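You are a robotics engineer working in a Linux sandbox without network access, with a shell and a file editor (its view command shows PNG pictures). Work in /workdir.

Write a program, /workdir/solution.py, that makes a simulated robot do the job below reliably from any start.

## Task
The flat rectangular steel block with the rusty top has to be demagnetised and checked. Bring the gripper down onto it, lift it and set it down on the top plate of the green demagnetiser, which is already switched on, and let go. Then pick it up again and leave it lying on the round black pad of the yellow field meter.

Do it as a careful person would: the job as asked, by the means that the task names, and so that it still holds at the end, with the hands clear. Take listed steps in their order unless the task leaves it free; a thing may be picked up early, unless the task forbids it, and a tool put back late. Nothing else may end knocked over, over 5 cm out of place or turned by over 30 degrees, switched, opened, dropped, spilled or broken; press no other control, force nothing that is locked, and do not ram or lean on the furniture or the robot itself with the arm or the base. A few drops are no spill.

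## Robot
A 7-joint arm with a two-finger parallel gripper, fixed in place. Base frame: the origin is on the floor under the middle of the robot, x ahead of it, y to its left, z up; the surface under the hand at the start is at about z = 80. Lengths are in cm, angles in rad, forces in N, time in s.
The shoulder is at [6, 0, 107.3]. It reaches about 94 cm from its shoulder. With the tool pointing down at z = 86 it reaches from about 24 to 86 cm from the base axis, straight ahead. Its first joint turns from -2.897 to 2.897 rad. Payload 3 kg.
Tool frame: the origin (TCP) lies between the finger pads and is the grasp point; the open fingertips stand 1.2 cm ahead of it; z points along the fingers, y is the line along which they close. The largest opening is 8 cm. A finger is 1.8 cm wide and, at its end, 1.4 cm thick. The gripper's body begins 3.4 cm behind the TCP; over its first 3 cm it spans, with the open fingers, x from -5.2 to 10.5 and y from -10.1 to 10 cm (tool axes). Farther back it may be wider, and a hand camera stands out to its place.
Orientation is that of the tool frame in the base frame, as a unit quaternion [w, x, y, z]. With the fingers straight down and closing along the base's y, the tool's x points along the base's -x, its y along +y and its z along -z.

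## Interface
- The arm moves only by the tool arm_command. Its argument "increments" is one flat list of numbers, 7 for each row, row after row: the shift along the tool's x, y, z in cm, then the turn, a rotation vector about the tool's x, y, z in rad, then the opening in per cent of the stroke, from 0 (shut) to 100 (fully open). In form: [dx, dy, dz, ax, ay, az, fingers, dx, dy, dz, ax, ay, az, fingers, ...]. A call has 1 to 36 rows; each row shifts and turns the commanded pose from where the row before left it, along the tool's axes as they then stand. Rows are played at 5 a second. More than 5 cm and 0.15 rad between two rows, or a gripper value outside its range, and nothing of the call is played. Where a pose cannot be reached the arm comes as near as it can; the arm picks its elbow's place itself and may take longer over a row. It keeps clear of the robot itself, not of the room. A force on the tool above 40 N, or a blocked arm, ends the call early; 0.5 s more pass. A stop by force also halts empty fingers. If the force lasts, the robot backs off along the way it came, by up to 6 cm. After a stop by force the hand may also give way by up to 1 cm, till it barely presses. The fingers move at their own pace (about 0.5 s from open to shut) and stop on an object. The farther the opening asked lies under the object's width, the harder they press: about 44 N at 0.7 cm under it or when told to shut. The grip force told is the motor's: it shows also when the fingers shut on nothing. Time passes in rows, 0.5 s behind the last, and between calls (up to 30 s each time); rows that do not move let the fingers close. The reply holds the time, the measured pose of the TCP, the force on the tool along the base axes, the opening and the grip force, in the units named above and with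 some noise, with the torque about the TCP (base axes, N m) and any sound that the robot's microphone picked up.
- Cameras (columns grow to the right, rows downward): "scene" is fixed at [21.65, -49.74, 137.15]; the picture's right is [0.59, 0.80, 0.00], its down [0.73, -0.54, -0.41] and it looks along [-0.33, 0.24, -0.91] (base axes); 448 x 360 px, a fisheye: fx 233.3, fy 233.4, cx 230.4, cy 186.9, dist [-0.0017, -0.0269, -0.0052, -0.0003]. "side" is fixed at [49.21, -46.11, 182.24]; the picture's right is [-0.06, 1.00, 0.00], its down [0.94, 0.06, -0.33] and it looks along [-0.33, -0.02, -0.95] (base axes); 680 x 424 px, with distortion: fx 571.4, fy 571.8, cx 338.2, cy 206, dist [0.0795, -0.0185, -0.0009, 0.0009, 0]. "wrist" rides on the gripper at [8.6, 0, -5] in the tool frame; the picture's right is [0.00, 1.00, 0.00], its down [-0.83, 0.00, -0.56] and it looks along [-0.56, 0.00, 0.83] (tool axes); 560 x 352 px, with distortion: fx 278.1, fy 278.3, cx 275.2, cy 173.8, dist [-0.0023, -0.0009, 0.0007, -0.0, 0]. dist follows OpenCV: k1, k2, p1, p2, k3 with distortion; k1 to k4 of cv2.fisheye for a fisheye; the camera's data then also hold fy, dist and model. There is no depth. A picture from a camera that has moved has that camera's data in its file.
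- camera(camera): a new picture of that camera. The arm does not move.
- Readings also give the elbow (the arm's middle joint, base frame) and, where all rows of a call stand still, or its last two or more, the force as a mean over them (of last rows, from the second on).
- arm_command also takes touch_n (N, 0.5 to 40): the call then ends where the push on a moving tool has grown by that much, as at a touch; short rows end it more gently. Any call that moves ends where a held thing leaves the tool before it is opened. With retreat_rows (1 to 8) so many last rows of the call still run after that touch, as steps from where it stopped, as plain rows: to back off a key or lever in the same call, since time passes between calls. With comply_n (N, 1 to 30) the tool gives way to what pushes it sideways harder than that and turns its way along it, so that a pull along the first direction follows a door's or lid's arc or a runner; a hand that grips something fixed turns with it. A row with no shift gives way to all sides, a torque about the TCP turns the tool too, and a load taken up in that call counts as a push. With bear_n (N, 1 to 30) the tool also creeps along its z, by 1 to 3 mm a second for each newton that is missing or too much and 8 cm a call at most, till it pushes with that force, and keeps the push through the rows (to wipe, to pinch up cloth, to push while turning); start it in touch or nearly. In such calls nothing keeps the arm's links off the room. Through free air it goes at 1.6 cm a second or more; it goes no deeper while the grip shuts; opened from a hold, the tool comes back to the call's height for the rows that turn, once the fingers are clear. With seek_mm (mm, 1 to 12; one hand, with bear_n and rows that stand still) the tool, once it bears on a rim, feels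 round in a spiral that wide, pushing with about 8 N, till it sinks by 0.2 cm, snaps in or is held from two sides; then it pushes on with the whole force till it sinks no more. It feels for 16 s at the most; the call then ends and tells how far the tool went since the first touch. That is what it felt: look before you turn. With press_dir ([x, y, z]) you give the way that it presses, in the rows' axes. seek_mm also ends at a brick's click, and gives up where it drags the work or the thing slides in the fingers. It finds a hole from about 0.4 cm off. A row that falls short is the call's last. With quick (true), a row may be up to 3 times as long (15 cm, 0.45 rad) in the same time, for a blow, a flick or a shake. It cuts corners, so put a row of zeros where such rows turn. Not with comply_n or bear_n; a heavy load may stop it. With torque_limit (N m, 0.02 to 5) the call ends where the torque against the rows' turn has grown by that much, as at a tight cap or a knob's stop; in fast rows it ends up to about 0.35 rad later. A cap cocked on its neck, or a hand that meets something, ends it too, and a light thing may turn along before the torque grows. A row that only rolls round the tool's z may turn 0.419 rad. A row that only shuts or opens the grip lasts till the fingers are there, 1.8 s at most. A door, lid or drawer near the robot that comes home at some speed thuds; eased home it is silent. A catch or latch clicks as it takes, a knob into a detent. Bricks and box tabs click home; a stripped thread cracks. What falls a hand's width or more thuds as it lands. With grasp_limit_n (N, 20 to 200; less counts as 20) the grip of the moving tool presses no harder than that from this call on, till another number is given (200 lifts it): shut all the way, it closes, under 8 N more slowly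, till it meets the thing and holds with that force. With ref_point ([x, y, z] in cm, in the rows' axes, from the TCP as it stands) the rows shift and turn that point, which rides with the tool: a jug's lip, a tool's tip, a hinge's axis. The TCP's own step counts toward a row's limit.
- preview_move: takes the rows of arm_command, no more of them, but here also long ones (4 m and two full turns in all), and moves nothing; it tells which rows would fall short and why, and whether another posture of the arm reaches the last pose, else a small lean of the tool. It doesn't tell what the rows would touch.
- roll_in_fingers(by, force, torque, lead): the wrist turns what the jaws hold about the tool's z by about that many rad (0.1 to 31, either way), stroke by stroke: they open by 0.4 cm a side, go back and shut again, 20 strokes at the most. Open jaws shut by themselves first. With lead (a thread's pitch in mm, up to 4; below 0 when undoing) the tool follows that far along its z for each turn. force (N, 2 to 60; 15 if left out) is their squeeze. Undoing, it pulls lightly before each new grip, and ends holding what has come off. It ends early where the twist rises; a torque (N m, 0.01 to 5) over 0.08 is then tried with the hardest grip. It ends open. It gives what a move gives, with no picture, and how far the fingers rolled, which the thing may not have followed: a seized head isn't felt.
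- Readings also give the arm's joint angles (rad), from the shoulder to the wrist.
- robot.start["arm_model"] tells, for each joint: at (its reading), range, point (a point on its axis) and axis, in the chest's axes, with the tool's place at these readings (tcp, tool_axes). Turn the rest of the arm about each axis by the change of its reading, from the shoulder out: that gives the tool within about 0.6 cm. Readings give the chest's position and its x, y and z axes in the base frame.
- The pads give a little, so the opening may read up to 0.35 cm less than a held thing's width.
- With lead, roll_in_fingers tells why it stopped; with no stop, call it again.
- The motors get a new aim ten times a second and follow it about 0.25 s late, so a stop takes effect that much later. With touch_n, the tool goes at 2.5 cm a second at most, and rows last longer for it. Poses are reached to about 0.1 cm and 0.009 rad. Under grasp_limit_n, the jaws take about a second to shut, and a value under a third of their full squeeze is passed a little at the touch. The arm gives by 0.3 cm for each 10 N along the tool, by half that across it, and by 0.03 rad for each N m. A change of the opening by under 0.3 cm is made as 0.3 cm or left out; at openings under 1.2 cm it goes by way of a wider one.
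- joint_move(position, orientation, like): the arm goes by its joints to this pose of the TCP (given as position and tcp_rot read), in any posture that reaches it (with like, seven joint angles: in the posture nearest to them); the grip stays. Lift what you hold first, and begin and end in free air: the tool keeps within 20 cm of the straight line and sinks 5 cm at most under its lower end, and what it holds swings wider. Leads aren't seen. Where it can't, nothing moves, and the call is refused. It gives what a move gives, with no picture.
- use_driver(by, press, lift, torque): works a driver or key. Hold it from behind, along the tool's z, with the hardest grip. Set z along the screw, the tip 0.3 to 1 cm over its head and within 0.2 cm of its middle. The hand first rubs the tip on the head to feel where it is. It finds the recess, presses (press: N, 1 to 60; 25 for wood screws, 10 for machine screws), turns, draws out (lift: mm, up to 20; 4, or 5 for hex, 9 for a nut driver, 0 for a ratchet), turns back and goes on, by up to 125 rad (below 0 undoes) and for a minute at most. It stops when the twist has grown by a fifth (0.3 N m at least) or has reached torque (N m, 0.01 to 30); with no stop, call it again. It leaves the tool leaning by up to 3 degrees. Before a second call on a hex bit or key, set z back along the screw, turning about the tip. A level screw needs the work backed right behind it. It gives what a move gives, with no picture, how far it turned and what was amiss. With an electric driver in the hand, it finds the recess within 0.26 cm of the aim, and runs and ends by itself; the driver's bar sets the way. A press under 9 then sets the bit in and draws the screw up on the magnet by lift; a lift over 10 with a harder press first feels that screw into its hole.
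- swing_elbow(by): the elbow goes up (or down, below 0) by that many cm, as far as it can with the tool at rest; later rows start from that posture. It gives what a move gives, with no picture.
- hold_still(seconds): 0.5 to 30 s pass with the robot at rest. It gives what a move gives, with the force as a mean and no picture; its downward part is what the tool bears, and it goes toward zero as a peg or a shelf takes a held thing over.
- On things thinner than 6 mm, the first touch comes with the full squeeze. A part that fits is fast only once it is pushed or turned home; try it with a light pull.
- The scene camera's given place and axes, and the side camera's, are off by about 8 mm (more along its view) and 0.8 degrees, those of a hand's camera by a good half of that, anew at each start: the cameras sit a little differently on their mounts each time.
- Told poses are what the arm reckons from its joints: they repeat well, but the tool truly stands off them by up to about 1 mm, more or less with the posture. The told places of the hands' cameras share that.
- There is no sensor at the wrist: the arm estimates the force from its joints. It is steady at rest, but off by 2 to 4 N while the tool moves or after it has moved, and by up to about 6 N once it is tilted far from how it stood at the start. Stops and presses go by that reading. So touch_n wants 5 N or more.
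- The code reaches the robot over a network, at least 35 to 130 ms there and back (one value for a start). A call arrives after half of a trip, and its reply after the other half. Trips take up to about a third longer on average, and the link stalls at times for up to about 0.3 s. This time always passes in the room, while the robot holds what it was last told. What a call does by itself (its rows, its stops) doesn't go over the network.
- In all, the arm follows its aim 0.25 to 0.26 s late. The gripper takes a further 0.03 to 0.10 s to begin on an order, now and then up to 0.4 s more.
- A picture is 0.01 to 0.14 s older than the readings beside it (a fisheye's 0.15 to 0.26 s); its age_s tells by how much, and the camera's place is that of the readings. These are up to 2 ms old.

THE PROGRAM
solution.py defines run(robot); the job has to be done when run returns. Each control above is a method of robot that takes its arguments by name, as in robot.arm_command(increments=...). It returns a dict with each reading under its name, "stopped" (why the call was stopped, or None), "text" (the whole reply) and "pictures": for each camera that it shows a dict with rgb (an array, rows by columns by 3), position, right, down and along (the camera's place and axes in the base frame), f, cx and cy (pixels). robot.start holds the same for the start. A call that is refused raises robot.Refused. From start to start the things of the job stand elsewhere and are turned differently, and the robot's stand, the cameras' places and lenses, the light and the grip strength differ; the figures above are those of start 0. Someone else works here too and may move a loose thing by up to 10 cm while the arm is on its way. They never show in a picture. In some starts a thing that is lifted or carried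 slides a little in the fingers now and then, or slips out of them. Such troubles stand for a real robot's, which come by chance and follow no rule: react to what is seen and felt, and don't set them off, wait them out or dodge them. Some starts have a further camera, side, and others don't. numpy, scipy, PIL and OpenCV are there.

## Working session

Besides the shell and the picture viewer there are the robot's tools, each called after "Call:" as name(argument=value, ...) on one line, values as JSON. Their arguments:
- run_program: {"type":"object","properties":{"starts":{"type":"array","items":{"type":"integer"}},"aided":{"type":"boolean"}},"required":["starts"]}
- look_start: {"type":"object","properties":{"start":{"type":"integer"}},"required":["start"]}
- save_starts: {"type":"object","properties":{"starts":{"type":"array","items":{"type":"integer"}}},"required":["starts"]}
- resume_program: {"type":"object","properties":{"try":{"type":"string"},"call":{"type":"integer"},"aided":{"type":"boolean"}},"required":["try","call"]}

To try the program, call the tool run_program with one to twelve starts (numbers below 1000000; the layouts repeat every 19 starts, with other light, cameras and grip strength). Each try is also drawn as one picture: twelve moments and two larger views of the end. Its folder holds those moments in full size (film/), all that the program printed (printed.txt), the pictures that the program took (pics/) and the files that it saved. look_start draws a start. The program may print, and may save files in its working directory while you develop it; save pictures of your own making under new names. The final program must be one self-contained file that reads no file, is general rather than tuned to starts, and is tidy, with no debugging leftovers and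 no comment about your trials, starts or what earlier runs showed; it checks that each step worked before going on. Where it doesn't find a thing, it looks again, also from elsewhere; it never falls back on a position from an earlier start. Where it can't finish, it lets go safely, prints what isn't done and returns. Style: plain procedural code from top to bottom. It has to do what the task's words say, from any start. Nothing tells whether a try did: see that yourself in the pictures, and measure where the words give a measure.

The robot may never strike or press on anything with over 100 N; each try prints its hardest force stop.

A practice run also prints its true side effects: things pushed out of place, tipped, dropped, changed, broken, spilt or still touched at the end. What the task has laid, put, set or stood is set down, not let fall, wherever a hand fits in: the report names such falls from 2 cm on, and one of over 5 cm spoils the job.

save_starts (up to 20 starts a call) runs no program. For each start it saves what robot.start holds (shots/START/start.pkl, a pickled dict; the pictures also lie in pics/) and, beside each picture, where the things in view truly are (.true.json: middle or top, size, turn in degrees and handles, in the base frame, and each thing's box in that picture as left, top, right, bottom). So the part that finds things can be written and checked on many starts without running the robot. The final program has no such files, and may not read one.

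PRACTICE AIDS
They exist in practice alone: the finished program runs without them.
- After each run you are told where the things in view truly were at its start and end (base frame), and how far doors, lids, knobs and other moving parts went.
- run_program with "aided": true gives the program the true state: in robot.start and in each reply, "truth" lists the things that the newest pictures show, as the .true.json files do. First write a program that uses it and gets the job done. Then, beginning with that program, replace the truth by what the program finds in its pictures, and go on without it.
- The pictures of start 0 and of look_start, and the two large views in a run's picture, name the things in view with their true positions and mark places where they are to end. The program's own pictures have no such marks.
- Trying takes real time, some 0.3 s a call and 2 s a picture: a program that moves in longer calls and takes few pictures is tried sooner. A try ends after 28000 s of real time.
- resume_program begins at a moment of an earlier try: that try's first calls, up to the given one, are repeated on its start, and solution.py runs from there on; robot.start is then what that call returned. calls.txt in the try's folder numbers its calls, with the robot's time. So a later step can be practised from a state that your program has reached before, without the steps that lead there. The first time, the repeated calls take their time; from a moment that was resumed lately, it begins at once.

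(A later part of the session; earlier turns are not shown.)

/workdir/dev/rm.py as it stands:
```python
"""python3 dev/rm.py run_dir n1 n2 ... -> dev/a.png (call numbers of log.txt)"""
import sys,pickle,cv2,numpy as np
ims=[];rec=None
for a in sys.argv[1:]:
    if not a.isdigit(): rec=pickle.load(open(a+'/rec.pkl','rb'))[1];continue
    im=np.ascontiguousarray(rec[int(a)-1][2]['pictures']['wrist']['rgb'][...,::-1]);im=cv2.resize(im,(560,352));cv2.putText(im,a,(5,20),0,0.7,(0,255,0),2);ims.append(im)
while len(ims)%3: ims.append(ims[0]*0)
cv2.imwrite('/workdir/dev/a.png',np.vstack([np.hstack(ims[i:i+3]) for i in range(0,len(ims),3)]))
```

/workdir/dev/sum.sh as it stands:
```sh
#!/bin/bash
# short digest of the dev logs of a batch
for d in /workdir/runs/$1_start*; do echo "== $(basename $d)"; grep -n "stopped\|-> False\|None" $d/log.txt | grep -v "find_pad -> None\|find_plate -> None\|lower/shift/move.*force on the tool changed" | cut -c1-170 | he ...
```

```bash
cd /workdir && sed -n 1,32p runs/009_start31/log.txt | cut -c1-130; echo; sed -n 8,42p runs/009_start132/log.txt | cut -c1-130;  dev/sum.sh 009 12
```

```text
  1 t2 search/travel/move [37.22, -6.83, 112.04] F[-1.0, -1.0, 1.0] gap 8.01/0  
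  2 pic search/look
      find_pad -> {'centre': [41.13, -0.17, 84.2], 'cover': 1.0}
      find_plate -> {'centre': [84.74, 2.37, 88.5], 'yaw': 0.02}
      find_block -> None
  3 t4 search/travel/move [36.74, 9.02, 111.98] F[-1.0, -1.0, -0.0] gap 8.01/0  
  4 pic search/look
      find_block -> {'centre': [40.76, 31.76, 81.75], 'yaw': 1.43, 'score': 0.77, 'shown': 1.0} up [0.0, 0.0, 1.0]
  5 t8 measure_pad/travel/shift/move [36.77, 9.07, 96.51] F[-1.0, -2.0, 2.0] gap 8.01/0  
  6 t10 measure_pad/travel/move [41.1, -0.19, 96.47] F[-2.0, 2.0, -1.0] gap 8.01/0  
  7 pic measure_pad/look
      find_pad -> {'centre': [40.96, -0.02, 84.2], 'cover': 0.89}
  8 t13 measure_pad/travel/move [40.96, 0.01, 96.48] F[0.0, -1.0, -1.0] gap 8.01/0  
  9 pic measure_pad/look
      find_pad -> {'centre': [41.47, 0.13, 84.2], 'cover': 0.64}
 10 t16 measure_pad/search/travel/move [38.01, -0.08, 96.55] F[-0.0, 1.0, -0.0] gap 8.01/0  
 11 t18 measure_pad/search/travel/move [37.97, 0.03, 112.0] F[-1.0, 2.0, -2.0] gap 8.01/0  
 12 pic measure_pad/search/look
      find_pad -> {'centre': [41.02, -0.01, 84.2], 'cover': 1.0}
 13 t20 measure_pad/travel/shift/move [38.04, -0.01, 96.45] F[-2.0, -1.0, 2.0] gap 8.01/0  
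 14 t22 measure_pad/travel/move [41.04, 0.02, 96.5] F[-3.0, -0.0, -0.0] gap 8.01/0  
 15 pic measure_pad/look
      find_pad -> {'centre': [40.96, -0.02, 84.2], 'cover': 1.0}
 16 t24 measure_pad/travel/move [40.93, -0.08, 96.51] F[-1.0, 2.0, 1.0] gap 8.01/0  
 17 pic measure_pad/look
      find_pad -> {'centre': [41.45, 0.13, 84.2], 'cover': 0.64}
 18 t27 measure_pad/search/travel/move [38.03, 0.03, 96.51] F[-1.0, 0.0, -1.0] gap 8.01/0  
 19 t30 measure_pad/search/travel/move [37.96, -0.06, 111.97] F[0.0, 2.0, -0.0] gap 8.01/0  
 20 pic measure_pad/search/look
      find_pad -> {'centre': [41.04, -0.03, 84.2], 'cover': 1.0}
 21 t32 measure_pad/travel/shift/move [37.98, 0.0, 96.45] F[0.0, 0.0, 0.0] gap 8.01/0  
 22 t33 measure_pad/travel/move [41.06, -0.0, 96.52] F[0.0, 1.0, 1.0] gap 8.01/0  

      find_pad -> None
      find_plate -> None
      find_block -> None
  5 t8 search/travel/move [37.82, 4.06, 111.83] F[1.0, -0.0, -1.0] gap 8.01/0  
  6 pic search/look
      find_pad -> {'centre': [44.7, 13.19, 84.2], 'cover': 0.69}
      find_plate -> {'centre': [81.64, -2.18, 88.5], 'yaw': 0.0}
      find_block -> None
  7 t11 search/travel/move [31.93, 18.82, 112.06] F[1.0, 0.0, -1.0] gap 8.01/0  
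  8 pic search/look
      find_block -> {'centre': [32.39, 51.35, 81.75], 'yaw': 0.31, 'score': 0.71, 'shown': 0.89} up [0.0, 0.0, 1.0]
  9 t14 measure_pad/travel/shift/move [31.96, 18.82, 96.48] F[-0.0, -0.0, -0.0] gap 8.01/0  
 10 t16 measure_pad/travel/move [44.69, 13.12, 96.53] F[1.0, -0.0, -1.0] gap 8.01/0  
 11 pic measure_pad/look
      find_pad -> {'centre': [45.01, 13.19, 84.2], 'cover': 0.86}
 12 t19 measure_pad/travel/move [44.99, 13.23, 96.54] F[-0.0, 0.0, -0.0] gap 8.01/0  
 13 pic measure_pad/look
      find_pad -> {'centre': [44.91, 13.17, 84.2], 'cover': 1.0}
 14 t24 measure_pad/travel/move [44.91, 13.11, 96.58] F[1.0, 0.0, 0.0] gap 8.01/0  
 15 pic measure_pad/look
      find_pad -> {'centre': [45.07, 13.3, 84.2], 'cover': 0.39}
 16 t26 measure_pad/search/travel/move [36.27, 10.35, 96.38] F[1.0, 1.0, -1.0] gap 8.01/0  
 17 t29 measure_pad/search/travel/move [36.28, 10.23, 112.06] F[0.0, 0.0, -2.0] gap 8.01/0  
 18 pic measure_pad/search/look
      find_pad -> {'centre': [44.76, 13.07, 84.2], 'cover': 0.97}
 19 t31 measure_pad/travel/shift/move [36.35, 10.25, 96.47] F[0.0, 0.0, -0.0] gap 8.01/0  
 20 t33 measure_pad/travel/move [44.75, 13.07, 96.52] F[-0.0, 1.0, -1.0] gap 8.01/0  
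 21 pic measure_pad/look
      find_pad -> {'centre': [45.03, 13.18, 84.2], 'cover': 0.83}
 22 t36 measure_pad/travel/move [45.03, 13.22, 96.5] F[1.0, 1.0, 0.0] gap 8.01/0  
 23 pic measure_pad/look
      find_pad -> {'centre': [44.91, 13.2, 84.2], 'cover': 1.0}
 24 t40 measure_pad/travel/move [44.94, 13.21, 96.56] F[1.0, 1.0, -1.0] gap 8.01/0  
 25 pic measure_pad/look
      find_pad -> {'centre': [45.07, 13.3, 84.2], 'cover': 0.39}
== 009_start124
41: 26 t44 pick_up/carry/move [46.73, 51.5, 88.62] F[1.0, -1.0, 0.0] gap 0.00/17 stopped in row 7: the held thing left the tool; the commanded pose is  
44:      pick_up -> False
55: 35 t59 pick_up/carry/move [46.8, 51.4, 89.62] F[-2.0, -1.0, 0.0] gap 0.00/16 stopped in row 7: the held thing left the tool; the commanded pose is  
58:      pick_up -> False
93: 58 t101 pick_up/carry/move [82.36, -1.8, 93.68] F[-0.0, 0.0, 0.0] gap 0.00/17 stopped in row 6: the held thing left the tool; the commanded pose is  
96:      pick_up -> False
== 009_start125
== 009_start127
== 009_start128
== 009_start129
== 009_start130
== 009_start131
5:      find_block -> None
61: 37 t71 carry_to_pad/carry/move [69.85, 3.03, 93.63] F[1.0, -0.0, -0.0] gap 0.00/22 stopped in row 9: the held thing left the tool; the commanded pose is  
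64:      carry_to_pad -> False
94:      set_down -> False
105: 65 t123 pick_up/carry/move [71.11, 3.06, 93.59] F[0.0, 1.0, 1.0] gap 0.00/22 stopped in row 11: the held thing left the tool; the commanded pose is 
108:      pick_up -> False
119: 74 t137 pick_up/carry/move [71.34, 2.5, 89.75] F[-1.0, 0.0, 0.0] gap 0.00/24 stopped in row 7: the held thing left the tool; the commanded pose is  
122:      pick_up -> False
133: 83 t154 pick_up/carry/move [71.25, 2.43, 93.64] F[-1.0, -0.0, 0.0] gap 0.00/22 stopped in row 11: the held thing left the tool; the commanded pose is 
136:      pick_up -> False
== 009_start132
5:      find_block -> None
10:      find_block -> None
15:      find_block -> None
== 009_start133
== 009_start31
5:      find_block -> None
```

```bash
cd /workdir && sed -n 58,150p runs/009_start131/log.txt | cut -c1-165 | grep -v "pic "; python3 dev/rm.py runs/009_start31 7 9 runs/009_start132 15 runs/009_start131 40 42 44 47 52 57
```

```text
      grip -> True
 36 t68 pick_up/carry/move [87.19, 3.09, 93.37] F[-1.0, -0.0, -17.0] gap 6.01/32  
      pick_up -> True
 37 t71 carry_to_pad/carry/move [69.85, 3.03, 93.63] F[1.0, -0.0, -0.0] gap 0.00/22 stopped in row 9: the held thing left the tool; the commanded pose is  
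 38 t73 carry/let_go/release/set_fingers [69.87, 3.02, 93.65] F[1.0, -0.0, -0.0] gap 7.98/0  
 39 t74 let_go/rise/shift/move [69.8, 3.0, 96.45] F[0.0, -1.0, -2.0] gap 7.98/0  
      carry_to_pad -> False
      find_block -> {'centre': [70.95, 2.82, 84.58], 'yaw': -2.99, 'score': 0.56, 'shown': 0.69} up [0.0, 0.0, 1.0]
 41 t77 pick_up/hover_over/move [70.98, 2.84, 91.6] F[-0.0, 0.0, 1.0] gap 7.98/0  
      find_block -> {'centre': [70.88, 2.97, 84.58], 'yaw': 0.11, 'score': 0.45, 'shown': 0.61} up [0.0, 0.0, 1.0]
 43 t82 pick_up/grip/move [70.88, 2.91, 84.89] F[1.0, 0.0, 1.0] gap 7.98/0  
 44 t83 pick_up/grip/set_fingers [70.85, 2.86, 84.89] F[-1.0, -2.0, 1.0] gap 6.06/32  
      block_in_hand -> {'centre': [71.2, 2.82, 83.67], 'yaw': 0.11, 'score': 0.5, 'shown': 0.81} up [0.45, 0.0, 0.89]
      grip -> True
 46 t86 pick_up/carry/move [70.87, 2.87, 93.51] F[-1.0, 0.0, -16.0] gap 6.04/33  
      pick_up -> True
 47 t88 carry_to_pad/carry/move [67.28, 3.01, 93.47] F[2.0, 0.0, -17.0] gap 6.04/32  
 48 t91 carry_to_pad/carry/move [50.09, 11.92, 93.51] F[-0.0, 0.0, -16.0] gap 5.99/30  
      find_pad -> {'centre': [50.07, 10.02, 84.2], 'cover': 0.5}
      block_in_hand -> {'centre': [50.14, 12.17, 91.5], 'yaw': 1.57, 'score': 0.65, 'shown': 0.85} up [0.41, 0.0, 0.91]
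 51 t93 carry_to_pad/carry/move [50.04, 9.78, 92.41] F[0.0, 1.0, -16.0] gap 5.99/30  
      carry_to_pad -> True
 52 t97 lower/shift/move [50.09, 9.81, 89.94] F[-1.0, 0.0, -15.0] gap 5.99/30 stopped in row 15: the force on the tool changed by as much as was ask 
      lower -> True
 53 t98 set_down/let_go/shift/move [50.04, 9.79, 93.59] F[-1.0, 1.0, -17.0] gap 5.99/30  
 54 t102 set_down/let_go/move [70.85, 2.85, 93.39] F[-1.0, 0.0, -16.0] gap 5.99/30  
 55 t104 set_down/let_go/move [70.85, 2.86, 86.89] F[-1.0, 1.0, -16.0] gap 5.99/30  
 56 t106 lower/shift/move [70.84, 2.86, 85.79] F[-1.0, 1.0, -15.0] gap 5.99/30 stopped in row 9: the force on the tool changed by as much as was aske 
      lower -> True
 57 t108 set_down/let_go/release/set_fingers [70.8, 2.85, 85.84] F[0.0, 0.0, 0.0] gap 8.00/0  
 58 t110 let_go/rise/shift/move [70.73, 2.85, 96.5] F[-2.0, -0.0, -1.0] gap 8.00/0  
      set_down -> False
      find_block -> {'centre': [71.02, 3.1, 81.75], 'yaw': 0.14, 'score': 0.59, 'shown': 0.97} up [0.0, 0.0, 1.0]
 60 t113 pick_up/hover_over/move [71.07, 3.05, 88.72] F[-0.0, -1.0, 1.0] gap 8.00/0  
      find_block -> {'centre': [71.12, 3.01, 81.75], 'yaw': 0.15, 'score': 0.63, 'shown': 0.96} up [0.0, 0.0, 1.0]
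 62 t118 pick_up/grip/move [71.15, 3.08, 82.1] F[-0.0, 0.0, 1.0] gap 8.00/0  
 63 t119 pick_up/grip/set_fingers [71.15, 3.06, 82.09] F[0.0, -0.0, 1.0] gap 6.01/32  
      block_in_hand -> {'centre': [71.08, 3.04, 81.84], 'yaw': 0.15, 'score': 0.43, 'shown': 0.64} up [0.0, 0.0, 1.0]
      grip -> True
 65 t123 pick_up/carry/move [71.11, 3.06, 93.59] F[0.0, 1.0, 1.0] gap 0.00/22 stopped in row 11: the held thing left the tool; the commanded pose is 
 66 t124 carry/let_go/release/set_fingers [71.12, 3.06, 93.6] F[0.0, 1.0, 1.0] gap 7.98/0  
 67 t126 let_go/rise/shift/move [71.1, 3.06, 96.44] F[-1.0, 1.0, -0.0] gap 7.98/0  
      pick_up -> False
      find_block -> {'centre': [71.17, 2.68, 81.75], 'yaw': 0.12, 'score': 0.6, 'shown': 0.97} up [0.0, 0.0, 1.0]
 69 t129 pick_up/hover_over/move [71.15, 2.7, 88.7] F[-0.0, -0.0, 1.0] gap 7.98/0  
      find_block -> {'centre': [71.28, 2.56, 81.75], 'yaw': 0.13, 'score': 0.64, 'shown': 0.96} up [0.0, 0.0, 1.0]
 71 t134 pick_up/grip/move [71.39, 2.49, 82.06] F[0.0, 0.0, 1.0] gap 7.98/0  
 72 t135 pick_up/grip/set_fingers [71.38, 2.5, 82.09] F[1.0, -0.0, 1.0] gap 6.01/32  
      block_in_hand -> {'centre': [71.28, 2.44, 81.83], 'yaw': 0.12, 'score': 0.46, 'shown': 0.72} up [0.01, 0.0, 1.0]
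      grip -> True
 74 t137 pick_up/carry/move [71.34, 2.5, 89.75] F[-1.0, 0.0, 0.0] gap 0.00/24 stopped in row 7: the held thing left the tool; the commanded pose is  
 75 t140 carry/let_go/release/set_fingers [71.36, 2.5, 89.74] F[-1.0, 0.0, 0.0] gap 7.98/0  
 76 t141 let_go/rise/shift/move [71.29, 2.49, 96.54] F[-0.0, -0.0, -3.0] gap 7.98/0  
      pick_up -> False
      find_block -> {'centre': [71.15, 2.55, 81.75], 'yaw': 0.14, 'score': 0.6, 'shown': 0.97} up [0.0, 0.0, 1.0]
 78 t144 pick_up/hover_over/move [71.15, 2.63, 88.7] F[-1.0, 0.0, -0.0] gap 7.98/0  
      find_block -> {'centre': [71.19, 2.46, 81.75], 'yaw': 0.15, 'score': 0.65, 'shown': 0.96} up [0.0, 0.0, 1.0]
 80 t149 pick_up/grip/move [71.21, 2.39, 82.07] F[0.0, 1.0, 2.0] gap 7.98/0  
 81 t150 pick_up/grip/set_fingers [71.22, 2.44, 82.09] F[0.0, 1.0, 1.0] gap 6.01/32  
      block_in_hand -> {'centre': [71.2, 2.44, 81.83], 'yaw': 0.14, 'score': 0.46, 'shown': 0.72} up [0.0, 0.0, 1.0]
      grip -> True
 83 t154 pick_up/carry/move [71.25, 2.43, 93.64] F[-1.0, -0.0, 0.0] gap 0.00/22 stopped in row 11: the held thing left the tool; the commanded pose is 
 84 t156 carry/let_go/release/set_fingers [71.26, 2.44, 93.66] F[-1.0, -1.0, 0.0] gap 7.98/0  
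 85 t157 let_go/rise/shift/move [71.22, 2.44, 96.46] F[-0.0, 1.0, -1.0] gap 7.98/0  
      pick_up -> False
      find_block -> {'centre': [67.78, 5.27, 81.75], 'yaw': 2.88, 'score': 0.4, 'shown': 0.76} up [0.0, 0.0, 1.0]
 87 t160 pick_up/hover_over/travel/move [67.85, 5.31, 96.5] F[-0.0, -1.0, -0.0] gap 7.98/0  
      find_block -> {'centre': [67.69, 4.94, 81.75], 'yaw': 2.88, 'score': 0.53, 'shown': 0.79} up [0.0, 0.0, 1.0]
 89 t164 pick_up/hover_over/move [67.65, 4.9, 88.76] F[-0.0, 2.0, 1.0] gap 7.98/0  
      find_block -> {'centre': [67.69, 4.79, 81.75], 'yaw': 2.88, 'score': 0.59, 'shown': 1.0} up [0.0, 0.0, 1.0]
 91 t168 pick_up/grip/move [67.71, 4.84, 82.05] F[-1.0, 1.0, 1.0] gap 7.98/0  
 92 t170 pick_up/grip/set_fingers [67.71, 4.84, 82.01] F[-2.0, 0.0, 2.0] gap 6.01/32  
      block_in_hand -> {'centre': [67.72, 4.81, 81.83], 'yaw': -0.26, 'score': 0.49, 'shown': 0.72} up [0.0, -0.0, 1.0]
      grip -> True
 94 t173 pick_up/carry/move [67.66, 4.78, 93.57] F[0.0, 0.0, -18.0] gap 6.01/32  Traceback (most recent call last):
  File "/workdir/dev/rm.py", line 6, in <module>
    im=np.ascontiguousarray(rec[int(a)-1][2]['pictures']['wrist']['rgb'][...,::-1]);im=cv2.resize(im,(560,352));cv2.putText(im,a,(5,20),0,0.7,(0,255,0),2);ims.append(im)
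                            ~~~~~~~~~~~~~~~~~~~~~~~~~~~~^^^^^^^^^
KeyError: 'wrist'
```

```bash
cd /workdir && python3 dev/rm.py runs/009_start31 7 9 runs/009_start132 15 runs/009_start131 40 42 45 50 59 86
```

```text
(no output)
```

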